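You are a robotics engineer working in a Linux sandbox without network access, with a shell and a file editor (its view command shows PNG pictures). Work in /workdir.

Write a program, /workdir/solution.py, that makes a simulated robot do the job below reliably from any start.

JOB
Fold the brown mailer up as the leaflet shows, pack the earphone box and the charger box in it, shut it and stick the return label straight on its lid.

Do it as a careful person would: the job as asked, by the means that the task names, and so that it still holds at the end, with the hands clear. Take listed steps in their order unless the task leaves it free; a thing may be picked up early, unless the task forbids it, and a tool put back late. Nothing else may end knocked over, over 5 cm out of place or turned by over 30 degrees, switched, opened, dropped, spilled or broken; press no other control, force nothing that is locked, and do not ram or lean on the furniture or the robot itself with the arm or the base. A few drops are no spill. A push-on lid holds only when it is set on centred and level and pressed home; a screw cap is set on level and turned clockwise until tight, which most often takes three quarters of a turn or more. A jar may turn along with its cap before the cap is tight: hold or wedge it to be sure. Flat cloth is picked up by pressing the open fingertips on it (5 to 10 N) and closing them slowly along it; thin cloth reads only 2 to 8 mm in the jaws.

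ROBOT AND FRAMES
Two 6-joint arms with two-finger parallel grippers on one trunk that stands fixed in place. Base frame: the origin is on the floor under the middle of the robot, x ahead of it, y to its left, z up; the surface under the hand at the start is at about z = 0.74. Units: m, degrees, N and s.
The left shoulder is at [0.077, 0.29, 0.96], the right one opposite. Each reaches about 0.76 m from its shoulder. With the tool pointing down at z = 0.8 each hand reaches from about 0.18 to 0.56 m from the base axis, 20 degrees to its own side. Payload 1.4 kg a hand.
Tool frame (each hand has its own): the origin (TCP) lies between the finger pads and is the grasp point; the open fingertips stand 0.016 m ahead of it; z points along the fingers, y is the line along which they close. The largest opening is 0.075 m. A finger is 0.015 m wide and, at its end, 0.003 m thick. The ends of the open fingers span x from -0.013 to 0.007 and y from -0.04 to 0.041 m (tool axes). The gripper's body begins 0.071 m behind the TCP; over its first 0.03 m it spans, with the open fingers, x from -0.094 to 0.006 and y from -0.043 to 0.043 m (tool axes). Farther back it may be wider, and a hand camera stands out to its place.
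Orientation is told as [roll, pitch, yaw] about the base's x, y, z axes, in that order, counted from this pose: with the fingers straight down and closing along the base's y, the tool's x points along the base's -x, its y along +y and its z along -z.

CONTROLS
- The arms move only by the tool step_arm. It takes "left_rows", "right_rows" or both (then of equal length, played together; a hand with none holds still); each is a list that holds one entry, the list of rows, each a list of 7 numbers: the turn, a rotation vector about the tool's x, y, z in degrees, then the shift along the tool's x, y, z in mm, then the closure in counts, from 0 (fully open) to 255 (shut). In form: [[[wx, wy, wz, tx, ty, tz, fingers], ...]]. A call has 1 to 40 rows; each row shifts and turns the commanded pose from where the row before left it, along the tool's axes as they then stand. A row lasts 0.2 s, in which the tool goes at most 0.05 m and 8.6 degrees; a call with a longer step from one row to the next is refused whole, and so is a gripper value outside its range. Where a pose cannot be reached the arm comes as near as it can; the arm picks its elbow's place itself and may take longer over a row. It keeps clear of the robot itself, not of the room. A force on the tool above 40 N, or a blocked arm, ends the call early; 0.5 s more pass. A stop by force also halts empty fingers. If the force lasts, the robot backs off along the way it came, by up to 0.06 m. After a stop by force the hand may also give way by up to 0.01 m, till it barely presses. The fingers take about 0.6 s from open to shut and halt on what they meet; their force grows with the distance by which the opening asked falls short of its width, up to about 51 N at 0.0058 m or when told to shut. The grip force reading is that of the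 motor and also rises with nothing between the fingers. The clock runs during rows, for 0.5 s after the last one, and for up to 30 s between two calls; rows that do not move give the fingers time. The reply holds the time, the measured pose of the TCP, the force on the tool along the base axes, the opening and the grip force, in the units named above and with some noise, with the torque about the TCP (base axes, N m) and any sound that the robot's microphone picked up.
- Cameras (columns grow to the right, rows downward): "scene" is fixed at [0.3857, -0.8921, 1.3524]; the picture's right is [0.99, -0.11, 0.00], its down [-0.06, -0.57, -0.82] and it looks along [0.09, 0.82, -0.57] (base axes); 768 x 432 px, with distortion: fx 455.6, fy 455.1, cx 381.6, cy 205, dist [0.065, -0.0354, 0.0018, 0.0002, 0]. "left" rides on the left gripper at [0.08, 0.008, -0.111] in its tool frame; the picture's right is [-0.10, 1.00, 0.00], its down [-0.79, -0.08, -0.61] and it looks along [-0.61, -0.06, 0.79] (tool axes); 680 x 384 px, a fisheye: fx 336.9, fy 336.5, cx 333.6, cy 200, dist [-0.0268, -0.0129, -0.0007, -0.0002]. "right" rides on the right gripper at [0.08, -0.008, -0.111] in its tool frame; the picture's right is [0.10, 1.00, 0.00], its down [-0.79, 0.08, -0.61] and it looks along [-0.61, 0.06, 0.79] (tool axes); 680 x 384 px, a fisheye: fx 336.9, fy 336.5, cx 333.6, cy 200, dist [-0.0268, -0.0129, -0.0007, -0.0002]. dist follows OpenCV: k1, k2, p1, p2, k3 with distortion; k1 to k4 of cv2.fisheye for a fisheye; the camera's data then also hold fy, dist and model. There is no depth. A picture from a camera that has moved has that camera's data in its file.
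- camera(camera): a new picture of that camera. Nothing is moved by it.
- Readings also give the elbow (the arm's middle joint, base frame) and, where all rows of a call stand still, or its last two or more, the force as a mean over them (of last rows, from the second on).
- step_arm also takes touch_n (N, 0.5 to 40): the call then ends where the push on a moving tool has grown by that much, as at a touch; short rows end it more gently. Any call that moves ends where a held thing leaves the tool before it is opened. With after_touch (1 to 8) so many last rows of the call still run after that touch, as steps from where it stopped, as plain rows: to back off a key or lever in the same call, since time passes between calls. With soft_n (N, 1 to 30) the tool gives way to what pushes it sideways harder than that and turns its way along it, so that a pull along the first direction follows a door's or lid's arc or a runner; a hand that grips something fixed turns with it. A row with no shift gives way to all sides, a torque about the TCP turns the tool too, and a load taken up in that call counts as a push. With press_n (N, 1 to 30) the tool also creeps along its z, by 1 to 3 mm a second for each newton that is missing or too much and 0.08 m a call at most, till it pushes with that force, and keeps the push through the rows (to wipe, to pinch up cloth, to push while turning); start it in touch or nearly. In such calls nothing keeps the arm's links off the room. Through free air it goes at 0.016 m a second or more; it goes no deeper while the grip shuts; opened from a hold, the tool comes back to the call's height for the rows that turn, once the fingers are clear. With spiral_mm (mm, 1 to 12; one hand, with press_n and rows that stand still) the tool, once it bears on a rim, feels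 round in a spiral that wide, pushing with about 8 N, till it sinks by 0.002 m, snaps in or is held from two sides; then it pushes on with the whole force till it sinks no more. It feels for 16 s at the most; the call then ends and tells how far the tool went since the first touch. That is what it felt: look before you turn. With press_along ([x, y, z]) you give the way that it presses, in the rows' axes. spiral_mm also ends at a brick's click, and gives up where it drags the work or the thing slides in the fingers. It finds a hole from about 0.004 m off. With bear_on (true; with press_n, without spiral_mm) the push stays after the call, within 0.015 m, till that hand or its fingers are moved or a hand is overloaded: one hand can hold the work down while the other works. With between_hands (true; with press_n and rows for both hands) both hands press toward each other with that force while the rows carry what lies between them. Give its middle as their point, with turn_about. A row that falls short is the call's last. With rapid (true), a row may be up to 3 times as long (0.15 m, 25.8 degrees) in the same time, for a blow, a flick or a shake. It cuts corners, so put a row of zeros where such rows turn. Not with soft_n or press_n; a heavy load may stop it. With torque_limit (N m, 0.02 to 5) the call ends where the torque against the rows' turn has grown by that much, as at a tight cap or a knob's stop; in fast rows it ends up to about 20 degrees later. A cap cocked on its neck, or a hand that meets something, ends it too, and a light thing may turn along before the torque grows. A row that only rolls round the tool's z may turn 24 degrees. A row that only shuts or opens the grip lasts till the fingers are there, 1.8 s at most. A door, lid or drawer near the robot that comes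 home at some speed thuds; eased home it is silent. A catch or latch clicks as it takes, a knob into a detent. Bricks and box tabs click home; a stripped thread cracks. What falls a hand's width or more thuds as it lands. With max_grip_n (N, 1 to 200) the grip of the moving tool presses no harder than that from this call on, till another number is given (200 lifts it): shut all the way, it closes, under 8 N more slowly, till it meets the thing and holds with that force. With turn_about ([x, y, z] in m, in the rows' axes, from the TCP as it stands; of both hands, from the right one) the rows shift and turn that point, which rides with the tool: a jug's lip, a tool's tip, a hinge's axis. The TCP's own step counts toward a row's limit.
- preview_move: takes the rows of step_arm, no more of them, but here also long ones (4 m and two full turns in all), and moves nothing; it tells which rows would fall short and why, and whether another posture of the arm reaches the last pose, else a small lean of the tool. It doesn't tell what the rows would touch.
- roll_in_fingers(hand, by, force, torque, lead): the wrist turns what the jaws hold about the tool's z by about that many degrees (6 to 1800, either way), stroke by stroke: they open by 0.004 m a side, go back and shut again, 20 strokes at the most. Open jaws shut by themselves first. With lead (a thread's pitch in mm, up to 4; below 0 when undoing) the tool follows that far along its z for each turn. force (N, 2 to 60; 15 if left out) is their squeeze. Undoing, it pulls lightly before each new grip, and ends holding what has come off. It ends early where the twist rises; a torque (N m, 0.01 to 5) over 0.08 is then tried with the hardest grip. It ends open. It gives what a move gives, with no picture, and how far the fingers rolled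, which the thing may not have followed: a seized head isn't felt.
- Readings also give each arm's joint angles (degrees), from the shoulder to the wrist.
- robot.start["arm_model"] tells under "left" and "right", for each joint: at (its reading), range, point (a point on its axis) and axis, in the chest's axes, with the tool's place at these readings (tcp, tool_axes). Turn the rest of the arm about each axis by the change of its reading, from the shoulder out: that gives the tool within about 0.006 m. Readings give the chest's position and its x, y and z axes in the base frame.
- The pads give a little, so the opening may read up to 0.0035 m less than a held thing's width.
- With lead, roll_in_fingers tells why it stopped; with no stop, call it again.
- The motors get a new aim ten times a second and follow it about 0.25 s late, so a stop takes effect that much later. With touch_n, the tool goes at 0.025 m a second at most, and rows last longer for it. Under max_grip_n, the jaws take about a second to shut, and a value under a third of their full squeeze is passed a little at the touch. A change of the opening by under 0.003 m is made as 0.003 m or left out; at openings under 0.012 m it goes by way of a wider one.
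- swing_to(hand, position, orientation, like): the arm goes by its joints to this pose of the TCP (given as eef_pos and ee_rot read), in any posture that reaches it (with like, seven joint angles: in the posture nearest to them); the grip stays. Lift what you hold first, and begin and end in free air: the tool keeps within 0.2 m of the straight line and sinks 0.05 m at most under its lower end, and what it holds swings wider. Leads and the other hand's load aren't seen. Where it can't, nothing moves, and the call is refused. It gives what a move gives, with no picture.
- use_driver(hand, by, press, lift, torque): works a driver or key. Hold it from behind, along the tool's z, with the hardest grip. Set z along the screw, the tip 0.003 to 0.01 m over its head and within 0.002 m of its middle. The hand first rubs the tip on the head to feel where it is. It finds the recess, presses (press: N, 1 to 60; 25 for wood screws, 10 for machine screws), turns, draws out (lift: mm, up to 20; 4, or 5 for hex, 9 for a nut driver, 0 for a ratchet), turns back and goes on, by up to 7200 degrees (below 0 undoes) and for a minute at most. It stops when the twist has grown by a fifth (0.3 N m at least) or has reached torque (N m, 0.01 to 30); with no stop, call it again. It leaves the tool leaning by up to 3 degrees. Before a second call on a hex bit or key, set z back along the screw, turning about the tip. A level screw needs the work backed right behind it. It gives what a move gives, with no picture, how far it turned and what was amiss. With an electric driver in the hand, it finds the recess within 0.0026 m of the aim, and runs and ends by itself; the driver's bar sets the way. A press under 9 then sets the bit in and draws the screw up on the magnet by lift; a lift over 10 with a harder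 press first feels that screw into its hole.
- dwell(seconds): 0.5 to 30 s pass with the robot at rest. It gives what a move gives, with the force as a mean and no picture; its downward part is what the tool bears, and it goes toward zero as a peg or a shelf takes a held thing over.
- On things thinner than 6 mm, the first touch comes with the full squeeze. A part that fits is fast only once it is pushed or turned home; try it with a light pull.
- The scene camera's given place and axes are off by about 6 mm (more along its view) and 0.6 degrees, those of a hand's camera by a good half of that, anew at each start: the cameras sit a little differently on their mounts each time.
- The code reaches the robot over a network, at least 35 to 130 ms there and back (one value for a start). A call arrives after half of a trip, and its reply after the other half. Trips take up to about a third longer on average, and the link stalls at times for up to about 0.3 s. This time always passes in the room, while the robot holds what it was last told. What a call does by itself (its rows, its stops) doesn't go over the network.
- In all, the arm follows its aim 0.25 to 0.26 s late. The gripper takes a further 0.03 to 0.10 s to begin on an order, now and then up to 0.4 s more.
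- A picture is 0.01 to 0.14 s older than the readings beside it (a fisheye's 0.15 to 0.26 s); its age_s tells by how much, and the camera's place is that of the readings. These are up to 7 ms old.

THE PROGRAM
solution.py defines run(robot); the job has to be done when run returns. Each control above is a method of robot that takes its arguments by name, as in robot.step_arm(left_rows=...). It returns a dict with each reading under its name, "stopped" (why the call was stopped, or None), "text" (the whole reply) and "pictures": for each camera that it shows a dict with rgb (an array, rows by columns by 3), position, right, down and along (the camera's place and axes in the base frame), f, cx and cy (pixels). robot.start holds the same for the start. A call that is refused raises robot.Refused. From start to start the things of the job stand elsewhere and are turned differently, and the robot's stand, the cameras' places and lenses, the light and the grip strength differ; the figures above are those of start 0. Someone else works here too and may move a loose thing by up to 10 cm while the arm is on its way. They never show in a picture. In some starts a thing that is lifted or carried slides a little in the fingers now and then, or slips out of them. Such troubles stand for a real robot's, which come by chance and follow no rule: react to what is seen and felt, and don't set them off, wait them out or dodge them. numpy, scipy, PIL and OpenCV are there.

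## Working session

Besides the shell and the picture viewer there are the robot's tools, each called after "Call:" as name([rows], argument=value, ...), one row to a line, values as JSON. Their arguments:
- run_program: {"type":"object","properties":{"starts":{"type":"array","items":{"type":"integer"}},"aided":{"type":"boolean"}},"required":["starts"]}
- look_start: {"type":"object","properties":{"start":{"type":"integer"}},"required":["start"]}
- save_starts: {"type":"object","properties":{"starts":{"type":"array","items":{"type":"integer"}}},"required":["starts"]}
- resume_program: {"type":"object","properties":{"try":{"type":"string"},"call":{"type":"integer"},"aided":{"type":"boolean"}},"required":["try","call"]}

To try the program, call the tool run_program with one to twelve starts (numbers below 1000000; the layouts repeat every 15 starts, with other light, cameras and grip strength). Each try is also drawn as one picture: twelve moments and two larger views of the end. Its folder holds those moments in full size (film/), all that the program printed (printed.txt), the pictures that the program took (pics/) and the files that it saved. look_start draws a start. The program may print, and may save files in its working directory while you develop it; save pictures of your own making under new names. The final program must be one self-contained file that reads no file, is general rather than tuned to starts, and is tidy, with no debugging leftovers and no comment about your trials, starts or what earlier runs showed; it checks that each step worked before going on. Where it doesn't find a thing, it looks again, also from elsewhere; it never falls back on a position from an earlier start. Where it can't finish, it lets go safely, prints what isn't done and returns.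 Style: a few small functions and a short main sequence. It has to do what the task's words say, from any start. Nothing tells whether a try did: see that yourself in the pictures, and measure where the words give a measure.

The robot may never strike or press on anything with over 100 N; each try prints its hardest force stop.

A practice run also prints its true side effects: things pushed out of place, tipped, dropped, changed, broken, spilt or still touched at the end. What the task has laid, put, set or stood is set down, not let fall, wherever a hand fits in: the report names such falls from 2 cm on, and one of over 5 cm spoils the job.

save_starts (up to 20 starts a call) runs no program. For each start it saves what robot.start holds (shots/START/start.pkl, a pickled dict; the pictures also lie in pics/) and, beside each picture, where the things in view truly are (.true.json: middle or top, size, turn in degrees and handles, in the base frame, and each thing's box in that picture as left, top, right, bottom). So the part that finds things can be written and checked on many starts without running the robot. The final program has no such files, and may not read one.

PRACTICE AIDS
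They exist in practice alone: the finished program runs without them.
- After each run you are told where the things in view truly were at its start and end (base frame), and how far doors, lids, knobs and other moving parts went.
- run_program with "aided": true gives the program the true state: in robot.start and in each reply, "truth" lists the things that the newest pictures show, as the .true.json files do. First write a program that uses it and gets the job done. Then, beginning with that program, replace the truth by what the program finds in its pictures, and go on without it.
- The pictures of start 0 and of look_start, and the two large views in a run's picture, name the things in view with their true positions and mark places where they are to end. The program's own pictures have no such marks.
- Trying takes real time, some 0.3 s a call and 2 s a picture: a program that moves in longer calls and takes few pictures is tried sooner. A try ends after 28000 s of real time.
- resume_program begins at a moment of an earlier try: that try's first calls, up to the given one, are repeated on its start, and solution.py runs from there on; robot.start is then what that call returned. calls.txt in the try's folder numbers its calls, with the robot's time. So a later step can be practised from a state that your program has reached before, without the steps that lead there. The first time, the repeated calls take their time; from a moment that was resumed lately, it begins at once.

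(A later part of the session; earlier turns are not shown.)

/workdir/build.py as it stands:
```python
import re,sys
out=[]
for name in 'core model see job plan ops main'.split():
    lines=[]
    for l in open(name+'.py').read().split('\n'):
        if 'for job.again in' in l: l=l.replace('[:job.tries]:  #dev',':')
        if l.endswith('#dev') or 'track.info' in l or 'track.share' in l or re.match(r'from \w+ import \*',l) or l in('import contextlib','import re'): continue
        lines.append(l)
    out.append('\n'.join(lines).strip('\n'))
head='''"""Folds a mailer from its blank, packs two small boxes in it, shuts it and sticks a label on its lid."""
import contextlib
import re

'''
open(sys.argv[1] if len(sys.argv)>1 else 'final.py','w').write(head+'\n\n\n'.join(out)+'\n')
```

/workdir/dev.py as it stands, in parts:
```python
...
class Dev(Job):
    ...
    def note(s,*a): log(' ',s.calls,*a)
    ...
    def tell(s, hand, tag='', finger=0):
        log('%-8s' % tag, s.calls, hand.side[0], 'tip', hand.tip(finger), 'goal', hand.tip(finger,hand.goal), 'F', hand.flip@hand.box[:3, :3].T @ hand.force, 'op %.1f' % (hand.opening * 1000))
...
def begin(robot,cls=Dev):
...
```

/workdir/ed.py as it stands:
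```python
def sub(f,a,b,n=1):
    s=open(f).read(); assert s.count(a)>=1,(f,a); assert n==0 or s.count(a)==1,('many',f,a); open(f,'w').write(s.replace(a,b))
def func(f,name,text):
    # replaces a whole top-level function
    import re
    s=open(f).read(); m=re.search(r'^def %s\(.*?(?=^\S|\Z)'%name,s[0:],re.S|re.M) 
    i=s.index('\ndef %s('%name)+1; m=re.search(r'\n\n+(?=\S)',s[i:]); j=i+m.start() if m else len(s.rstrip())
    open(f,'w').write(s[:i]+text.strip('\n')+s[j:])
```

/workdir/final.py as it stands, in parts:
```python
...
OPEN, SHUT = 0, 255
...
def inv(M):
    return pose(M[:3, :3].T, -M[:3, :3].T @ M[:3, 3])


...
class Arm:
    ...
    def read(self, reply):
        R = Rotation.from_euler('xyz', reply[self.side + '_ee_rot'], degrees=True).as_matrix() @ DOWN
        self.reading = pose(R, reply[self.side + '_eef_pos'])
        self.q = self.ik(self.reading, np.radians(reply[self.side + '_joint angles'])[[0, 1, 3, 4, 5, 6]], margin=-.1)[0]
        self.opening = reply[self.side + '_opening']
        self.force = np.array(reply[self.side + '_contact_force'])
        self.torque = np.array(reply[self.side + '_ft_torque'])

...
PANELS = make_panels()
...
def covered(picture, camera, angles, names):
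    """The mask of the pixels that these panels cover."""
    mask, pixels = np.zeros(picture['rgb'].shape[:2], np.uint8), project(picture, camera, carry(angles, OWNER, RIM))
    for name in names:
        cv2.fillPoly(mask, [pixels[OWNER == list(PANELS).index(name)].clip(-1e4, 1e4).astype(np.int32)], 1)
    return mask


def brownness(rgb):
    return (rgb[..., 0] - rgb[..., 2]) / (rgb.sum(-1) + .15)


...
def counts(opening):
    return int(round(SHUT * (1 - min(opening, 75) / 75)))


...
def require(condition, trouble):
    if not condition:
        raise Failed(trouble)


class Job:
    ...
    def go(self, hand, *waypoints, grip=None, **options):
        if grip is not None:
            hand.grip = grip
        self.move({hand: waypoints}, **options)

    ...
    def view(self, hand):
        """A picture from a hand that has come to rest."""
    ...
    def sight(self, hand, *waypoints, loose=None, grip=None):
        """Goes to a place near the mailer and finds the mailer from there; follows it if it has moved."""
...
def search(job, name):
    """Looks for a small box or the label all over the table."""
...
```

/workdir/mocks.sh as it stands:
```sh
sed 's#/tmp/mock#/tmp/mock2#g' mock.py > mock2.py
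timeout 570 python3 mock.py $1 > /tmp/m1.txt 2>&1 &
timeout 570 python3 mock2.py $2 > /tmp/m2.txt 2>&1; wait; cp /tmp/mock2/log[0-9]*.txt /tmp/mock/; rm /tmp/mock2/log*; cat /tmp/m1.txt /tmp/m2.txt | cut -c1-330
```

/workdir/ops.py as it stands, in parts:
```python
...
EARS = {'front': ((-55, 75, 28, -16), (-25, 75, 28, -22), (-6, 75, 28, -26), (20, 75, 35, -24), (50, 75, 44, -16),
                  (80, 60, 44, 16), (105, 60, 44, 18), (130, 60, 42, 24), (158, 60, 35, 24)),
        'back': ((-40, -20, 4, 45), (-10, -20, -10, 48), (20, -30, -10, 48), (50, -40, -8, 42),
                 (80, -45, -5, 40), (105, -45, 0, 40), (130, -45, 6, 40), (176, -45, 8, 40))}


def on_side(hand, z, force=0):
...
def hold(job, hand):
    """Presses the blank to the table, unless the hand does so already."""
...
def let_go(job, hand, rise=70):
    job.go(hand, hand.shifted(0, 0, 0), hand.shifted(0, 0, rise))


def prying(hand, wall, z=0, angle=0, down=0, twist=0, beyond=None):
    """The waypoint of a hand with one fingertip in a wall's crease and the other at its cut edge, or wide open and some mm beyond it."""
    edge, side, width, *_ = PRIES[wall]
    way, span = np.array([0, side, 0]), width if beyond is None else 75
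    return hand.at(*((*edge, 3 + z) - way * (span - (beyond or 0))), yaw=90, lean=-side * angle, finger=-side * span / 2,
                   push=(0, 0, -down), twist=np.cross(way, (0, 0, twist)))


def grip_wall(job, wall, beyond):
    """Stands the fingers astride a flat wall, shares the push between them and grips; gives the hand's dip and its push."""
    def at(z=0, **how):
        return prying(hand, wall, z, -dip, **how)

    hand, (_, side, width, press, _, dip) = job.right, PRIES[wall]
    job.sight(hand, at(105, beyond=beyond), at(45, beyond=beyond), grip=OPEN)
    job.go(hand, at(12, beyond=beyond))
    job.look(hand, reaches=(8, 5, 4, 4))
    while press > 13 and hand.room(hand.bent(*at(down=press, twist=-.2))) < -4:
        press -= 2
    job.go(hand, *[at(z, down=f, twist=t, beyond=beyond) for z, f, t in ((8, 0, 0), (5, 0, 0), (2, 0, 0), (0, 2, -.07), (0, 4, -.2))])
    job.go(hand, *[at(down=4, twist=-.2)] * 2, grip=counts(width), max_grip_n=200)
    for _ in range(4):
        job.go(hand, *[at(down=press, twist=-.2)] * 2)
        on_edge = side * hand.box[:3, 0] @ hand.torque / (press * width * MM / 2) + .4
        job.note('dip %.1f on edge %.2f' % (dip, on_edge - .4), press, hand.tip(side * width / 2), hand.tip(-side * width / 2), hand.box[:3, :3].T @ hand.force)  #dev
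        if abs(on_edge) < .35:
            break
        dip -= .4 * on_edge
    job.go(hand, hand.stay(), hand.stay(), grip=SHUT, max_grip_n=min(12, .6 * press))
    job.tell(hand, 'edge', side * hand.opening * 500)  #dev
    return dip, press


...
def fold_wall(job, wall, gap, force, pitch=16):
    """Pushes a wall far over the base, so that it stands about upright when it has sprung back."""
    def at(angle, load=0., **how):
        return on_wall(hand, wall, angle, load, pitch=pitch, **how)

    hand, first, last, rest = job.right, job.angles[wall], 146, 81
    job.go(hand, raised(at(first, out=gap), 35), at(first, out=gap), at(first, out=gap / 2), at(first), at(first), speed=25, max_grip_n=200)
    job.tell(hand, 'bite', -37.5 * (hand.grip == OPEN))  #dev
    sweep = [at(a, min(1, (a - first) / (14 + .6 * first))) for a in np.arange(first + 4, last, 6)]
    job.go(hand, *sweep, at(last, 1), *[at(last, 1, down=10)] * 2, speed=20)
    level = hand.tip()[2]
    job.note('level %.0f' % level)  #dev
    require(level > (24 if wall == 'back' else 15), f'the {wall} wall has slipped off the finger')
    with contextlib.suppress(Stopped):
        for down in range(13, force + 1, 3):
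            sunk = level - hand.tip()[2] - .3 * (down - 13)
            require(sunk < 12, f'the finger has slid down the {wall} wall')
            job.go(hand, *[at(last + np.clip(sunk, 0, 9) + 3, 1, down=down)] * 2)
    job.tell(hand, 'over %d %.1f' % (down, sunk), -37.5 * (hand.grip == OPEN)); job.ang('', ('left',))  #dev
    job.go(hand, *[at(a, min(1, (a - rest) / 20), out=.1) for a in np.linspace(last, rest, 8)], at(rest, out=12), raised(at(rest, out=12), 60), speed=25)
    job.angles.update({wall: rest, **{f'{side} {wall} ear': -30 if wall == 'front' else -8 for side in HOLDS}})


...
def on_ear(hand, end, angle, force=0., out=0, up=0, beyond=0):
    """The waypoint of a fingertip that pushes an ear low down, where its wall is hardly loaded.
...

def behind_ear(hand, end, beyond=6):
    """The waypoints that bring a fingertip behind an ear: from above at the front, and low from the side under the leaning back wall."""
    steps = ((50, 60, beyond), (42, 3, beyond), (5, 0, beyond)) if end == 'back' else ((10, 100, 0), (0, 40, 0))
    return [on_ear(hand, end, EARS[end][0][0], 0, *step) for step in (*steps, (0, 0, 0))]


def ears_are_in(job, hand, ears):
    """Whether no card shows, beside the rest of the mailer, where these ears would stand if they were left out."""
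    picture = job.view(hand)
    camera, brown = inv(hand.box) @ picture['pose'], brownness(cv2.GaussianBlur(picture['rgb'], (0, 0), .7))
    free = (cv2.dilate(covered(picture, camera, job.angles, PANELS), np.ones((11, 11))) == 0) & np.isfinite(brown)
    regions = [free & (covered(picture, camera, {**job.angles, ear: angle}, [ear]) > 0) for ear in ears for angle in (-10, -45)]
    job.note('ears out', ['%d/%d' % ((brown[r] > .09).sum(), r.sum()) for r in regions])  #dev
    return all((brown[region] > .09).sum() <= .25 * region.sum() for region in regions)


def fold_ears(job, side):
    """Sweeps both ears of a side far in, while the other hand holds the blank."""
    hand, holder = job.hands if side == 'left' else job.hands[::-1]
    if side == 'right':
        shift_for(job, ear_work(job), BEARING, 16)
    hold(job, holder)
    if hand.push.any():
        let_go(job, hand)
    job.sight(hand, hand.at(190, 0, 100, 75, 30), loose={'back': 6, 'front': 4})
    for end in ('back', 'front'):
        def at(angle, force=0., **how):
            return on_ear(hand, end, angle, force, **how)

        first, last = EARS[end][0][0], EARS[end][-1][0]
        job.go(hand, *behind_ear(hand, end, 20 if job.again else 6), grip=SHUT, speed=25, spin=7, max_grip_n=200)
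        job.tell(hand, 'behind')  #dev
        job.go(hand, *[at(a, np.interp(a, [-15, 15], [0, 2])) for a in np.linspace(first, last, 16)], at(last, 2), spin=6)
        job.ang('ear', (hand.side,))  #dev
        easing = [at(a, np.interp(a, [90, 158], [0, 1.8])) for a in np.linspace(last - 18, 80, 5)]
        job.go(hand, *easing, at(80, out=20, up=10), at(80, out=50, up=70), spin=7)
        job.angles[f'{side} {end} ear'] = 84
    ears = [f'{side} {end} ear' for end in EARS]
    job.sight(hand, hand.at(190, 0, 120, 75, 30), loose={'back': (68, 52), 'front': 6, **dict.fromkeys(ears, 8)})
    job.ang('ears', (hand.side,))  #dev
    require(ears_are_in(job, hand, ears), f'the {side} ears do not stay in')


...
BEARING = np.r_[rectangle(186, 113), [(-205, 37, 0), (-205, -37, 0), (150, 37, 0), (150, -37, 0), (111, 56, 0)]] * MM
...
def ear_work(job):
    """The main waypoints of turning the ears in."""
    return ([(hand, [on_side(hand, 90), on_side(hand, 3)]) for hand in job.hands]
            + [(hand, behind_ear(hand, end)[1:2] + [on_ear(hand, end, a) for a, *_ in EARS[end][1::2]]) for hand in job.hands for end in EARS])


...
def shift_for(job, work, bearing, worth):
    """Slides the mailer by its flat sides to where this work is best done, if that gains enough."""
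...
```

```bash
cd /workdir && sed -n '/DONE fold the left side/,/DONE fold the right side/p;/DONE pack the charger/,/DONE fold the flap/p' runs/089_start1041/log.txt | cut -c1-200; sed -n '/DONE crease the back/,/DONE crease the front/p' runs/089_start1017/log.txt | cut -c1-180
```

```text
== DONE fold the left side (cpu 9) resume at 314 t 507.9
look 317 r  135 0.64 d [-0.9 -2.5 -3.4] box [ 375. -128.] -97  back 87(?) Router -0(?)
  317 best pose [ 390. -120.] -95 cost 0 now 12 room 20 @7 clear 147 support 132 free 126
half     321 r tip [165.2  -6.8  91.1] goal [169.3  -6.4  86.7] F [ 2.2  1.2 -1.7] op 0.0
span     323 r tip [ 90.7 -12.2  55. ] goal [95. -6. 55.] F [2.3 0.2 0.3] op 63.9
astride  327 r tip [88.2 -7.3 41.1] goal [95. -6. 42.] F [ 2.1 -2.3  3.2] op 50.0
astride  330 r tip [90.1 -2.5 22.2] goal [95. -6. 20.] F [-1.6  2.2 -0.8] op 26.2
  NOTE 331 536.1 ['stopped in row 2 (right hand): the held thing left the tool; the commanded pose is now the measured one']
squeeze  333 r tip [90.8 -1.7 24.8] goal [95.5 -6.  22. ] F [-3.2  2.5 -1.7] op 8.8
press    335 r tip [90.6 -4.5 22.2] goal [95.5 -6.  20. ] F [-1.1 -0.2 13.6] op 8.8
press    336 r tip [90.9 -6.2 21.3] goal [95.5 -6.  20. ] F [-1.9 -1.3 15.5] op 8.8
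  NOTE 337 542.3 ["right hand out of reach, approached as far as the arm can: row 1 (row 1: the arm would meet the robot's body; short by 0.007 m and 1.0 degrees)"]
press    337 r tip [91.6 -7.7 19.8] goal [95.5 -6.  20. ] F [-2.3 -1.6 20.1] op 8.8
  NOTE 338 543.1 ["right hand out of reach, approached as far as the arm can: row 1 (row 1: the arm would meet the robot's body; short by 0.018 m and 3.0 degrees)"]
press    338 r tip [91.6 -7.5 19.8] goal [95.5 -6.  20. ] F [-2.5  0.2 18.1] op 8.8
  NOTE 339 543.9 ["right hand out of reach, approached as far as the arm can: row 1 (row 1: the arm would meet the robot's body; short by 0.023 m and 5.0 degrees)"]
press    339 r tip [91.6 -7.5 19.8] goal [95.5 -6.  20. ] F [-2.  -0.7 19.4] op 8.8
  NOTE 340 544.7 ["right hand out of reach, approached as far as the arm can: row 1 (row 1: the arm would meet the robot's body; short by 0.003 m and 1.0 degrees)"]
!! FAILED 341 the right tabs have not clicked home ['fold_right_side:372', 'latch_side:330', 'require:85']
== failure resume at 341 t 546.5
DESYNC   352 l tip [ 81.5  -8.3 111.8] goal [ 83.1  -5.9 111.8] F [ 1.7 -2.   0. ] op 23.8
look 354 l  113 0.57 d [-6.1 -3.2  3. ] box [ 394. -114.] -95  
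DESYNC   359 r tip [138.2  -9.6 155. ] goal [138.5  -6.  156.6] F [ 0.8 -0.1  1.4] op 74.8
look 361 r  97 0.73 d [1.8 4.  3.3] box [ 392. -114.] -95  Router 89(?)
astride  367 r tip [ 94.1 -14.   36.6] goal [95. -6. 42.] F [ 1.3 -0.9  1.3] op 50.0
  NOTE 368 585.9 ['heard: click, click']
astride  370 r tip [96.4 -8.2 18.6] goal [95. -6. 20.] F [-0.5  1.1 -0.8] op 25.8
squeeze  372 r tip [93.9 -3.6 22.2] goal [95.5 -6.  22. ] F [-2.1  2.4  0. ] op 8.5
== DONE fold the right side (cpu 5) resume at 376 t 596.2
== DONE pack the charger box (cpu 2) resume at 432 t 672.7
look 435 l  190 0.78 d [ 0.4 -3.4  3. ] box [348. -48.] -95  lid -1(?)
look 438 l  391 0.86 d [-3.5 -0.  -0.4] box [349. -47.] -96  lid -1(?)
look 443 r  169 0.62 d [1.7 1.9 1.1] box [349. -45.] -96  lid 2(?)
look 446 r  183 0.59 d [-2.5  4.9 -0.9] box [348. -45.] -97  lid -0(?)
look 462 r  173 0.47 d [ 0.2 -2.6 -0.5] box [350. -47.] -97  lid -2(?) flap 40(?)
!! FAILED 462 the flap does not stay folded ['fold_flap:520', 'require:85']
== failure resume at 461 t 704.6
  IK SHORT 469 4.7 [('r', array([ -23.,   22.,  100.,   85.,   29., -117.]))]
look 473 l  205 0.71 d [12.6  7.2  0.3] box [350. -58.] -95  lid 1(?)
look 476 l  298 0.82 d [-3.6 -0.7 -0.2] box [350. -57.] -95  lid 0(?)
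look 481 r  180 0.62 d [-0.4  1.9  1.8] box [352. -57.] -96  lid -1(?)
look 484 r  120 0.53 d [ 2.4 -1.8 -1.5] box [352. -56.] -95  lid 0(?)
look 500 r  181 0.62 d [-3.9  2.3 -0.4] box [349. -59.] -95  lid -2(?) flap 72(?)
== DONE fold the flap (cpu 4) resume at 499 t 755.6
== DONE crease the back wall (cpu 2) resume at 133 t 193.5
look 137 r  88 0.74 d [ 5.2 -2.1 -3. ] box [ 342. -199.] -91  
look 140 r  62 0.65 d [ 1.1 -0.1 -0.6] box [ 342. -198.] -91  
  143 dip 3.8 on edge 0.49 13 [  46.5 -129.1   -1.8] [ 46.5 -62.6   1.3] [0.5 1.8 8.8]
  144 dip 3.4 on edge -0.90 13 [  46.9 -128.8   -1.7] [ 47.  -62.3   0.9] [ 1.2 -1.6 10.1]
  145 dip 3.6 on edge -0.86 13 [  46.2 -129.1   -1.7] [ 46.3 -62.6   0.9] [ 0.2 -0.3  9.3]
  146 dip 3.8 on edge 0.19 13 [  46.1 -129.2   -1.9] [ 46.1 -62.8   1.1] [ 1.1  2.6 10.1]
edge     147 r tip [  45.7 -122.9   -1.5] goal [  45.  -116.8   -1. ] F [ 2.3 -0.7 10.5] op 54.4
look 151 r  86 0.73 d [-1.5  0.4  0.8] box [ 342. -199.] -91  
look 154 r  67 0.71 d [ 0.6 -0.8 -0.7] box [ 342. -199.] -91  
  157 dip 3.8 on edge 0.46 13 [  44.3 -127.4   -1.6] [ 44.2 -61.    2.1] [0.5 2.3 6.4]
  158 dip 3.5 on edge 0.04 13 [  44.5 -127.5   -1.7] [ 44.  -61.1   1.4] [1.9 0.7 2.6]
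  159 dip 3.3 on edge -0.23 13 [  44.5 -127.3   -1.8] [ 44.  -60.9   1.3] [ 0.8 -0.3  6.3]
edge     160 r tip [  44.5 -122.4   -1.4] goal [  45.  -119.    -0.6] F [ 1.1 -1.2  7.9] op 58.8
look 164 r  88 0.72 d [-1.1  0.5  0.6] box [ 342. -200.] -91  
look 167 r  61 0.69 d [ 0.4 -0.6 -1. ] box [ 342. -199.] -91  
  170 dip 3.8 on edge 0.32 13 [  44.  -127.6   -1.8] [ 43.9 -61.2   1.9] [0.7 1.7 5.5]
  171 dip 3.5 on edge 0.26 13 [  44.6 -127.5   -1.8] [ 44.4 -61.1   1.3] [0.4 1.  5.7]
  172 dip 3.2 on edge -0.58 13 [  44.6 -127.5   -1.6] [ 44.4 -61.1   1. ] [ 1.2 -0.7  6.3]
edge     173 r tip [  43.8 -122.6   -1.6] goal [  45.  -119.    -0.6] F [ 1.1 -1.3  7.2] op 58.8
!! FAILED 174 the front wall does not come up ['pry:93']
== failure resume at 174 t 249.2
look 185 l  226 0.82 d [-0.5  4.1  0.8] box [ 340. -200.] -91  base 0(?) back 16(?)
look 189 r  176 0.79 d [-1.2 -0.6  3.2] box [ 340. -200.] -90  front -0(?)
look 192 r  89 0.74 d [ 4.9 -1.5 -3.5] box [ 342. -197.] -91  
look 195 r  64 0.67 d [ 0.5 -1.5 -1.3] box [ 342. -197.] -91  
  198 dip 3.8 on edge 0.67 13 [  45.  -128.3   -1.5] [ 44.9 -61.9   1.7] [-0.1  3.2  9.7]
  199 dip 3.4 on edge -0.86 13 [  45.5 -128.1   -1.5] [ 45.3 -61.7   1.3] [ 0.8 -2.4  9.7]
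  200 dip 3.6 on edge -0.88 13 [  45.2 -128.1   -1.5] [ 44.9 -61.7   1.3] [ 0.6 -0.8  9.6]
  201 dip 3.7 on edge -0.55 13 [  44.9 -128.3   -1.6] [ 44.6 -61.9   1.3] [-1.   0.9 11.6]
edge     202 r tip [  44.4 -122.5   -1.5] goal [  45.  -117.4   -1. ] F [-0.   0.4 10.8] op 55.5
look 206 r  89 0.73 d [-1.4 -0.1  0.6] box [ 342. -198.] -91  
look 209 r  63 0.69 d [ 0.2 -0.4 -0.9] box [ 342. -198.] -91  
  212 dip 3.8 on edge 0.53 13 [  45.2 -126.    -1.8] [ 45.  -59.6   2. ] [0.3 2.8 7.7]
  213 dip 3.4 on edge 0.11 13 [  45.5 -125.9   -1.8] [ 45.  -59.5   1.3] [2.7 0.4 5.1]
  214 dip 3.2 on edge -0.51 13 [  45.3 -126.1   -1.6] [ 44.8 -59.6   1.1] [ 1.5 -0.3  6. ]
edge     215 r tip [  45.1 -122.3   -1.2] goal [  45.  -119.    -0.5] F [ 1.2 -1.8  9.2] op 58.8
look 219 r  87 0.70 d [-0.7 -0.1 -0.1] box [ 343. -198.] -91  
look 222 r  64 0.71 d [ 0.1 -0.3 -1. ] box [ 343. -198.] -91  
  225 dip 3.8 on edge 0.49 13 [  45.2 -124.8   -1.8] [ 44.8 -58.4   2.5] [0.4 2.7 6.4]
  226 dip 3.4 on edge 0.23 13 [  45.8 -124.5   -1.8] [ 45.4 -58.1   1.7] [1.7 0.5 5.8]
  227 dip 3.2 on edge 0.02 13 [  45.7 -124.7   -1.8] [ 45.2 -58.3   1.2] [ 2.2 -0.1  5.2]
  228 dip 3.0 on edge -0.65 13 [  45.7 -124.7   -1.6] [ 45.3 -58.2   1. ] [ 1.4 -0.8  8.1]
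edge     229 r tip [  45.6 -122.4   -1.6] goal [  45.  -121.5   -0.4] F [ 1.1 -1.2  9.4] op 63.6
top      230 r tip [ 47.  -98.2  45. ] goal [  45.  -100.6   50.2] F [ 1.7 -2.4 11.6] op 63.3
look 236 r  172 0.77 d [-3.8  1.2  2.8] box [ 342. -201.] -91  front 20(?)
== DONE crease the front wall (cpu 6) resume at 235 t 344.9
```

```bash
cd /workdir && awk '$1>=138 && $1<=160' runs/089_start1017/trace.txt | cut -c1-160; echo; awk '$1>=293 && $1<=300' runs/089_start1018/trace.txt | cut -c1-170; echo; grep -h "^edge" runs/089_*/log.txt | awk '{print $NF}' | tr '\n' ' '; grep -h -B1 "^edge" runs/089_*/log.txt | grep dip | cut -c1-100
```

```text
138 197.9 step move r tip [ 46.3 -91.6  13.4] goal [ 44.7 -88.4  12.6] F [0.3 0.4 1.3] op 75.1 q [ 33.  10. 150.  19.  93. -58.]
139 198.6 step move r tip [ 46.3 -91.6  13.4] goal [ 44.7 -88.4  12.6] F [1.5 1.  0.8] op 75.1 q [ 33.  10. 150.  19.  93. -58.]
141 200.4 step move r tip [ 47.4 -94.8   0.1] goal [ 45.  -88.9   0.5] F [-0.   0.6  5.8] op 75.1 q [ 33.  14. 151.  16.  92. -57.]
142 201.4 step move r tip [ 47.2 -94.9   0.1] goal [ 45.  -89.7   0.8] F [-0.4  0.5  2.1] op 65.9 q [ 33.  14. 151.  15.  92. -57.]
143 202.8 step move r tip [ 46.5 -95.8  -0.3] goal [ 45.  -89.7   0.8] F [0.5 1.8 8.8] op 65.9 q [ 33.  14. 151.  16.  92. -57.]
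144 203.8 step move r tip [ 46.9 -95.5  -0.4] goal [ 45.  -89.7   1. ] F [ 1.2 -1.6 10.1] op 65.9 q [ 33.  14. 150.  16.  92. -57.]
145 204.7 step move r tip [ 46.2 -95.9  -0.4] goal [ 45.  -89.7   0.9] F [ 0.2 -0.3  9.3] op 65.9 q [ 33.  14. 150.  16.  92. -57.]
146 205.7 step move r tip [ 46.1 -96.   -0.4] goal [ 45.  -89.7   0.8] F [ 1.1  2.6 10.1] op 65.9 q [ 33.  14. 150.  16.  92. -57.]
147 211.5 step move r tip [ 45.8 -95.8  -0.2] goal [ 45.  -89.7   0.8] F [ 2.3 -0.7 10.5] op 54.4 q [ 33.  14. 151.  15.  92. -57.]
148 213.4 step move r tip [ 43.4 -90.5  42.1] goal [ 45.3 -90.2  40.7] F [-0.1  0.5 -0.8] op 75.1 q [ 33.   4. 147.  28.  92. -58.]
149 214.8 step move r tip [ 44.9 -87.8  46.6] goal [ 44.6 -85.8  45.8] F [-0.2  1.3  0.6] op 75.1 q [ 33.   3. 146.  30.  93. -58.]
150 215.6 step move r tip [ 44.7 -87.6  46.5] goal [ 44.6 -85.8  45.8] F [-0.6 -0.1  0.2] op 75.1 q [ 33.   3. 146.  30.  93. -58.]
152 216.9 step move r tip [ 44.4 -88.9  13.5] goal [ 44.7 -85.9  12.7] F [-0.5  0.3  1.2] op 75.1 q [ 33.  11. 149.  19.  93. -58.]
153 217.7 step move r tip [ 44.4 -88.9  13.5] goal [ 44.7 -85.9  12.7] F [-0.5 -0.8  0.7] op 75.1 q [ 33.  11. 149.  19.  93. -58.]
155 219.4 step move r tip [ 45.7 -90.9   0.5] goal [ 45.  -86.4   0.5] F [-1.2  0.4  5.1] op 75.1 q [ 32.  14. 150.  16.  92. -58.]
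156 220.4 step move r tip [ 44.7 -93.2   0.8] goal [ 45.  -89.7   0.8] F [ 0.2  1.4 -0.6] op 65.9 q [ 33.  14. 150.  15.  92. -58.]
157 221.8 step move r tip [ 44.2 -94.2   0.2] goal [ 45.  -89.7   0.8] F [0.5 2.3 6.4] op 65.9 q [ 33.  14. 151.  15.  92. -58.]
158 222.7 step move r tip [ 44.2 -94.3  -0.1] goal [ 45.  -89.7   1. ] F [1.9 0.7 2.6] op 65.9 q [ 32.  14. 151.  15.  91. -58.]
159 223.7 step move r tip [ 44.3 -94.1  -0.2] goal [ 45.  -89.7   1.1] F [ 0.8 -0.3  6.3] op 65.9 q [ 32.  14. 150.  15.  91. -58.]
160 229.4 step move r tip [ 44.3 -93.   -0.1] goal [ 45.  -89.7   1.1] F [ 1.1 -1.2  7.9] op 58.8 q [ 32.  14. 150.  16.  91. -58.]

293 510.4 step move l tip [534.4 -65.7 212.7] goal [534.1 -65.  213.2] F [-0.5 -1.5 -1.7] op 0.0 q [ -7.  -4. 109.  63.  88.  -8.]
294 514.0 step move l tip [534.8 -65.6 212.9] goal [534.1 -65.2 213.1] F [ 0.1 -0.2 -1.1] op 0.0 q [ -7.  -4. 109.  63.  88.  -8.]
295 517.4 step move r tip [277.4 -74.7 212.3] goal [279.  -74.9 213.7] F [-1.4 -1.6 -1.1] op 75.0 q [-35.   9.  96.  66.  83. -32.]
296 520.6 step move l tip [214.6 -11.8 110.1] goal [215.3 -10.2 109.7] F [ 0.6  0.9 -1.1] op 0.0 q [43. 35. 83. 48. 89. -2.]
296 520.6 step move r tip [151.2 -32.9 108.3] goal [154.5 -29.4 110.6] F [-0.  -1.2  0.2] op 0.0 q [-11.  21. 106.  52.  89.   3.]
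297 522.8 step move l tip [216.3 -14.5   2.6] goal [215.2 -10.1   3. ] F [-0.6  1.   7.4] op 0.0 q [43. 45. 93. 29. 89. -2.]
297 522.8 step move r tip [152.  -30.8   2.4] goal [154.5 -29.4   3.6] F [ 0.1 -0.9  9.2] op 0.0 q [-11.  35. 115.  30.  89.   3.]
298 526.0 step move l tip [192.1 116.9  -0.3] goal [187.  128.2   3. ] F [-1.   0.4  0.6] op 0.0 q [35. 56. 75. 21. 89. -2.]
298 526.0 step move r tip [151.1 -16.1   3.2] goal [151.6 -20.8   3.6] F [0.4 1.  1.8] op 0.0 q [-11.  35. 112.  30.  90.   3.]
299 526.8 step move l tip [191.9 116.9  -0.3] goal [192.1 116.9  -0.3] F [-0.2 -0.4  0.8] op 0.0 q [35. 56. 75. 21. 89. -2.]
300 528.0 step move l tip [195.4 119.4  -0.1] goal [192.1 116.9  -0.3] F [-0.2 -1.6  0.7] op 14.1 q [35. 56. 75. 21. 90. -3.]

61.5 62.6 64.4 61.6 65.5 63.3 54.4 58.8 58.8 55.5 58.8 63.6 58.8 56.5 62.4 62.5 56.2 61.1 62.5 65.9 66.2 64.4 62.9 64.3 58.2 59.6 59.6 61.6 65.8 61.5 60.2   106 dip 3.1 on edge -0.47 26 [109.6 121.9  -3.9] [109.8  58.   -1.4] [-0.5  0.7 21.6]
  123 dip 3.1 on edge -0.23 26 [108.7 121.4  -4.1] [108.8  57.4  -1.6] [-0.1 -1.2 21.7]
  143 dip 4.3 on edge -0.86 21 [  42.5 -127.3   -4.5] [ 42.7 -61.    0.3] [-0.3  1.3 15.8]
  136 dip 3.0 on edge -0.11 26 [107.5 121.9  -3.2] [107.3  58.   -0.8] [ 1.3 -1.8 22.7]
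  156 dip 4.5 on edge -0.87 21 [  41.1 -125.7   -3.9] [ 41.2 -59.3   1. ] [ 0.3  1.  16.4]
  126 dip 2.6 on edge -0.94 26 [108.2 122.5  -2. ] [108.4  58.6   0.3] [ 0.7  1.5 22.2]
  146 dip 3.8 on edge 0.19 13 [  46.1 -129.2   -1.9] [ 46.1 -62.8   1.1] [ 1.1  2.6 10.1]
  159 dip 3.3 on edge -0.23 13 [  44.5 -127.3   -1.8] [ 44.  -60.9   1.3] [ 0.8 -0.3  6.3]
  172 dip 3.2 on edge -0.58 13 [  44.6 -127.5   -1.6] [ 44.4 -61.1   1. ] [ 1.2 -0.7  6.3]
  201 dip 3.7 on edge -0.55 13 [  44.9 -128.3   -1.6] [ 44.6 -61.9   1.3] [-1.   0.9 11.6]
  214 dip 3.2 on edge -0.51 13 [  45.3 -126.1   -1.6] [ 44.8 -59.6   1.1] [ 1.5 -0.3  6. ]
  228 dip 3.0 on edge -0.65 13 [  45.7 -124.7   -1.6] [ 45.3 -58.2   1. ] [ 1.4 -0.8  8.1]
  120 dip 3.3 on edge -0.60 26 [108.7 122.8  -3.4] [109.1  58.8  -1. ] [-0.6 -0.5 22.5]
  139 dip 3.6 on edge -0.65 13 [  44.5 -128.5   -1.7] [ 44.3 -62.    1.3] [ 0.4  0.6 13.2]
  153 dip 3.2 on edge -0.81 13 [  44.8 -126.3   -1.5] [ 44.6 -59.9   1.2] [ 1.   0.1 10.6]
  142 dip 3.0 on edge -0.60 26 [109.7 122.1  -3.9] [110.   58.2  -1. ] [ 0.3  1.5 23.6]
  162 dip 3.9 on edge 0.60 21 [  45.1 -132.9   -2.7] [ 45.4 -66.4  -0.4] [ 1.5  3.1 19.3]
  176 dip 3.4 on edge 0.03 21 [  44.1 -130.3   -2.3] [ 43.9 -63.8  -0.2] [ 1.2  2.2 21.9]
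  107 dip 3.1 on edge -0.19 26 [108.7 121.3  -5.8] [108.7  57.4  -3.1] [-0.3  0.8 22.4]
  127 dip 4.3 on edge -0.79 21 [  43.6 -127.2   -4.4] [ 43.8 -60.8  -0.1] [-0.1  1.2 15.6]
  148 dip 4.3 on edge -0.80 21 [  42.2 -127.4   -4.1] [ 41.9 -61.    0.3] [-0.1  1.5 15.4]
  168 dip 4.4 on edge -0.77 21 [  42.3 -127.4   -4.3] [ 42.2 -61.    0.1] [-1.1  0.9 16.4]
  133 dip 2.8 on edge -0.40 26 [108.1 121.9  -3.9] [108.2  57.9  -1.4] [ 0.3  1.4 23. ]
  153 dip 4.4 on edge -0.87 21 [  42.4 -125.9   -3.9] [ 42.  -59.5   0.6] [ 0.2  0.9 17.7]
  144 dip 3.1 on edge -0.20 26 [110.  123.3  -1.7] [109.9  59.4   0.7] [ 0.8 -3.3 24.1]
  163 dip 3.4 on edge -0.51 13 [  45.7 -127.1   -1.7] [ 45.4 -60.6   1.1] [-0.1 -0.  15.1]
  184 dip 3.3 on edge -0.69 13 [  47.  -127.1   -1.6] [ 47.  -60.7   1.1] [-0.2 -2.8 14.9]
  165 dip 2.9 on edge -0.35 26 [109.2 122.2  -4.1] [109.2  58.2  -1.2] [-0.3 -0.5 23.2]
  185 dip 4.4 on edge -0.87 21 [  45.9 -124.8   -5.1] [ 46.1 -58.4  -0.2] [-0.2  0.3 16.8]
  152 dip 2.6 on edge -0.07 26 [108.9 122.1  -3. ] [109.   58.2  -0.4] [-0.5 -0.9 23.5]
  172 dip 4.0 on edge -0.09 21 [  45.  -131.1   -2.1] [ 45.3 -64.7   0.6] [-1.4  1.5 19.3]
```

```bash
cd /workdir && cat > /tmp/pr.py <<'EOF'
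import glob,re
for d in sorted(glob.glob('/workdir/runs/08[3-9]_*')):
    try: L=open(d+'/log.txt').read().split('\n'); T={int(l.split()[0]):l for l in open(d+'/trace.txt') if ' r tip' in l}
    except OSError: continue
    def y(n):
        a=re.findall(r'\[([^\]]*)\]',T[n]); return float(a[0].split()[1]),float(a[1].split()[1])
    for i,l in enumerate(L):
        if l.startswith('edge'):
            n=int(l.split()[1]); j=i-1
            while ' dip ' in L[j] or 'NOTE' in L[j] or 'IK' in L[j]:
                if ' dip ' in L[j]: first=int(L[j].split()[0]); press=re.search(r'edge \S+ (\d+)',L[j])[1]
                j-=1
            if y(n)[0]>0: continue
            nxt=[m for m in L[i+1:i+6] if m.startswith(('look','top'))]
            res=re.search(r'front (-?\d+)',nxt[1])[1] if nxt and nxt[0].startswith('top') and len(nxt)>1 and 'front' in nxt[1] else '-'
            try: print(d[-13:],press,'air %.1f'%(y(first-4)[0]-y(first-4)[1]),'land %.1f (%.1f)'%(y(first-2)[0]-y(first-2)[1],y(first-2)[0]),'closed %.1f'%y(first-1)[0],'pressed %.1f'%y(n-1)[0],'grip %.1f'%y(n)[0],'op',l.split()[-1],'->',res)
            except KeyError: pass
EOF
python3 /tmp/pr.py
```

```text
/083_start300 21 air -2.5 land -3.7 (-92.6) closed -93.5 pressed -96.3 grip -96.6 op 67.3 -> 2
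/083_start300 21 air -3.2 land -5.8 (-94.7) closed -92.9 pressed -95.6 grip -96.0 op 65.0 -> 1
/083_start300 21 air -1.5 land -3.5 (-92.4) closed -91.3 pressed -95.1 grip -95.5 op 66.9 -> 20
/083_start301 21 air -3.7 land -4.5 (-93.4) closed -90.5 pressed -93.4 grip -92.9 op 64.1 -> 8
/083_start301 21 air -4.1 land -5.2 (-94.1) closed -90.5 pressed -93.5 grip -93.4 op 63.1 -> 22
/083_start302 21 air -1.4 land -3.0 (-91.9) closed -89.8 pressed -93.6 grip -93.6 op 64.6 -> 20
/083_start304 21 air -0.5 land -2.2 (-91.1) closed -89.3 pressed -92.4 grip -92.6 op 65.4 -> 18
/084_start305 21 air -3.9 land -2.6 (-91.5) closed -88.9 pressed -90.9 grip -91.0 op 66.4 -> 20
/084_start306 21 air -3.0 land -3.5 (-92.4) closed -94.2 pressed -98.5 grip -98.0 op 57.3 -> -
/084_start306 21 air -3.5 land -4.0 (-90.4) closed -93.0 pressed -97.3 grip -97.1 op 59.2 -> -
/084_start306 21 air -2.8 land -3.9 (-87.8) closed -89.8 pressed -94.4 grip -94.6 op 63.8 -> 20
/084_start308 19 air -1.6 land -2.7 (-91.6) closed -94.2 pressed -95.8 grip -96.0 op 57.8 -> -
/084_start308 19 air -2.5 land -3.5 (-89.9) closed -91.1 pressed -92.3 grip -91.8 op 64.8 -> 21
/084_start319 21 air -1.6 land -2.1 (-91.0) closed -89.1 pressed -92.4 grip -92.7 op 65.2 -> 21
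085_start1000 21 air -1.6 land -3.9 (-92.8) closed -93.3 pressed -96.8 grip -97.7 op 66.1 -> 0
085_start1000 21 air -1.1 land -2.9 (-91.8) closed -90.1 pressed -93.4 grip -93.9 op 65.1 -> 18
085_start1001 21 air -3.3 land -2.3 (-91.2) closed -89.2 pressed -91.3 grip -92.6 op 64.8 -> 19
085_start1002 13 air -1.5 land -2.4 (-91.3) closed -92.1 pressed -92.9 grip -91.4 op 61.4 -> 20
085_start1003 13 air -2.6 land -3.3 (-92.2) closed -94.1 pressed -95.2 grip -95.2 op 57.5 -> -
085_start1003 13 air -2.8 land -3.1 (-89.5) closed -91.4 pressed -92.1 grip -92.2 op 62.5 -> 21
085_start1008 21 air -2.1 land -3.9 (-92.8) closed -90.5 pressed -93.1 grip -94.4 op 64.6 -> 16
085_start1009 21 air -1.3 land -2.4 (-91.3) closed -89.3 pressed -92.5 grip -92.5 op 66.1 -> 17
085_start1012 21 air -5.0 land -4.4 (-93.3) closed -90.6 pressed -93.6 grip -93.1 op 65.5 -> 18
085_start1014 13 air -3.3 land -3.5 (-92.4) closed -95.1 pressed -95.6 grip -95.6 op 54.0 -> -
085_start1014 13 air -2.9 land -3.4 (-89.8) closed -92.0 pressed -92.7 grip -92.0 op 62.6 -> 19
088_start1026 21 air -2.9 land -3.4 (-92.3) closed -93.9 pressed -97.1 grip -96.9 op 59.8 -> 15
089_start1015 21 air -4.3 land -4.6 (-93.5) closed -90.7 pressed -94.2 grip -94.6 op 64.4 -> 18
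089_start1016 21 air -3.7 land -4.0 (-92.9) closed -90.1 pressed -92.5 grip -92.1 op 65.5 -> 20
089_start1017 13 air -3.2 land -5.9 (-94.8) closed -94.9 pressed -96.0 grip -95.8 op 54.4 -> -
089_start1017 13 air -3.0 land -4.5 (-90.9) closed -93.2 pressed -94.1 grip -93.0 op 58.8 -> -
089_start1017 13 air -1.4 land -3.4 (-87.3) closed -92.6 pressed -94.3 grip -93.3 op 58.8 -> -
089_start1017 13 air -2.6 land -4.1 (-93.0) closed -93.6 pressed -95.1 grip -94.8 op 55.5 -> -
089_start1017 13 air -1.3 land -3.5 (-89.9) closed -91.5 pressed -92.9 grip -92.9 op 58.8 -> -
089_start1017 13 air -1.3 land -2.9 (-86.8) closed -89.6 pressed -91.5 grip -90.6 op 63.6 -> 20
089_start1018 13 air -3.1 land -4.1 (-93.0) closed -94.1 pressed -95.2 grip -95.1 op 56.5 -> -
089_start1018 13 air -3.7 land -4.3 (-90.7) closed -92.1 pressed -93.1 grip -92.4 op 62.4 -> 19
089_start1023 21 air -2.5 land -3.5 (-92.4) closed -94.9 pressed -99.6 grip -99.4 op 56.2 -> -
089_start1023 21 air -2.7 land -2.9 (-89.3) closed -92.2 pressed -97.0 grip -96.7 op 61.1 -> 16
089_start1024 21 air -2.6 land -3.1 (-92.0) closed -89.8 pressed -94.0 grip -93.6 op 65.9 -> 3
089_start1024 21 air -2.8 land -3.0 (-91.9) closed -89.6 pressed -94.2 grip -92.6 op 66.2 -> 8
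089_start1024 21 air -3.2 land -3.7 (-92.6) closed -90.1 pressed -94.2 grip -92.6 op 64.4 -> 25
089_start1027 21 air -2.8 land -3.3 (-92.2) closed -89.3 pressed -92.7 grip -93.4 op 64.3 -> 18
089_start1029 13 air -2.2 land -3.0 (-91.9) closed -92.9 pressed -93.8 grip -92.5 op 59.6 -> -0
089_start1029 13 air -1.8 land -2.0 (-90.9) closed -93.1 pressed -93.9 grip -92.3 op 59.6 -> 16
089_start1040 21 air -2.0 land -3.0 (-91.9) closed -89.7 pressed -91.6 grip -91.6 op 65.8 -> 18
089_start1041 21 air -1.3 land -3.3 (-92.2) closed -94.0 pressed -97.9 grip -97.0 op 60.2 -> 15
```

```bash
cd /workdir && cat > /tmp/e.py <<'EOF'
from ed import *
func('ops.py','ears_are_in','''def sticks_out(job, hand, picture, ear):
    """Whether card shows, beside the rest of the mailer, where this ear would stand if it were left out."""
    camera, brown = inv(hand.box) @ picture['pose'], brownness(cv2.GaussianBlur(picture['rgb'], (0, 0), .7))
    free = (cv2.dilate(covered(picture, camera, job.angles, PANELS), np.ones((11, 11))) == 0) & np.isfinite(brown)
    regions = [free & (covered(picture, camera, {**job.angles, ear: angle}, [ear]) > 0) for angle in (-10, -45)]
    job.note('ear out', ear, ['%d/%d' % ((brown[r] > .09).sum(), r.sum()) for r in regions])  #dev
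    return any((brown[region] > .09).sum() > .25 * region.sum() for region in regions)


def sweep_ear(job, hand, end):
    def at(angle, force=0., **how):
        return on_ear(hand, end, angle, force, **how)

    first, last = EARS[end][0][0], EARS[end][-1][0]
    job.go(hand, *behind_ear(hand, end), grip=SHUT, speed=25, spin=7, max_grip_n=200)
    job.tell(hand, 'behind')  #dev
    job.go(hand, *[at(a, np.interp(a, [-15, 15], [0, 2])) for a in np.linspace(first, last, 16)], at(last, 2), spin=6)
    job.tell(hand, 'swept'); job.ang('ear', (hand.side,))  #dev
    easing = [at(a, np.interp(a, [90, 158], [0, 1.8])) for a in np.linspace(last - 18, 80, 5)]
    job.go(hand, *easing, at(80, out=20, up=10), at(80, out=50, up=70), spin=7)
''')
func('ops.py','fold_ears','''def fold_ears(job, side):
    """Sweeps both ears of a side far in, while the other hand holds the blank."""
    hand, holder = job.hands if side == 'left' else job.hands[::-1]
    ears = {f'{side} {end} ear': end for end in ('back', 'front')}
    if side == 'right':
        shift_for(job, ear_work(job), BEARING, 16)
    hold(job, holder)
    if hand.push.any():
        let_go(job, hand)
    job.sight(hand, hand.at(190, 0, 100, 75, 30), loose={'back': 6, 'front': 4})
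    for ear, end in ears.items():
        if job.angles[ear] < 45:
            sweep_ear(job, hand, end)
            job.angles[ear] = 84
    job.sight(hand, hand.at(190, 0, 120, 75, 30), loose={'back': (68, 52), 'front': 6, **dict.fromkeys(ears, 8)})
    job.ang('ears', (hand.side,))  #dev
    picture = job.view(hand)
    missed = {ear: EARS_OUT[end] for ear, end in ears.items() if sticks_out(job, hand, picture, ear)}
    job.angles.update(missed)
    require(not missed, f'the {side} ears do not stay in')
''')
func('ops.py','behind_ear','''def behind_ear(hand, end):
    """The waypoints that bring a fingertip behind an ear: from above at the front, and low from the side under the leaning back wall."""
    steps = ((50, 60, 8), (42, 3, 8), (5, 0, 8)) if end == 'back' else ((10, 100, 0), (0, 40, 0))
    return [on_ear(hand, end, EARS[end][0][0], 0, *step) for step in (*steps, (0, 0, 0))]
''')
sub('ops.py',"""f'{side} {wall} ear': -30 if wall == 'front' else -8 for""","""f'{side} {wall} ear': EARS_OUT[wall] for""")
sub('ops.py',"""(176, -45, 8, 40))}
""","""(176, -45, 8, 40))}
EARS_OUT = {'front': -30, 'back': -8}
""")
sub('ops.py',"def prying(hand, wall, z=0, angle=0, down=0, twist=0, beyond=None):","def prying(hand, wall, z=0, angle=0, down=0, twist=0, beyond=None, inward=0):")
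sub('ops.py',"push=(0, 0, -down), twist=np.cross(way, (0, 0, twist)))","push=(0, -side * inward, -down), twist=np.cross(way, (0, 0, twist)))")
sub('ops.py',"""    job.go(hand, *[at(down=4, twist=-.2)] * 2, grip=counts(width), max_grip_n=200)
""","""    job.go(hand, *[at(down=4, twist=-.2, inward=2.5 * (wall == 'front'))] * 2, grip=counts(width), max_grip_n=200)
""")
EOF
PYTHONPATH=. python3 /tmp/e.py && python3 build.py && python3 /tmp/lint.py | tail -3 && sh mocks.sh "6" "13"
```

```text
undefined []
long []
big [(24, 'drag'), (25, 'lead_flap'), (25, 'park'), (27, 'calibrate'), (28, 'look'), (28, 'slide'), (35, 'track'), (40, 'move')]
6 t 669 calls 517 real 56 
13 t 629 calls 493 real 51 
```

```bash
cd /workdir && cat > stub.py <<'EOF'
import os; os.environ['OMP_NUM_THREADS']=os.environ['OPENBLAS_NUM_THREADS']='1'
import sys; sys.path.insert(0,'/workdir')
import dev
def run(robot): dev.steps(dev.begin(robot),None,tries=3)
EOF
cp stub.py solution.py; mkdir -p old/v090 && cp core.py model.py see.py job.py plan.py ops.py main.py old/v090/
```

```text
(no output)
```

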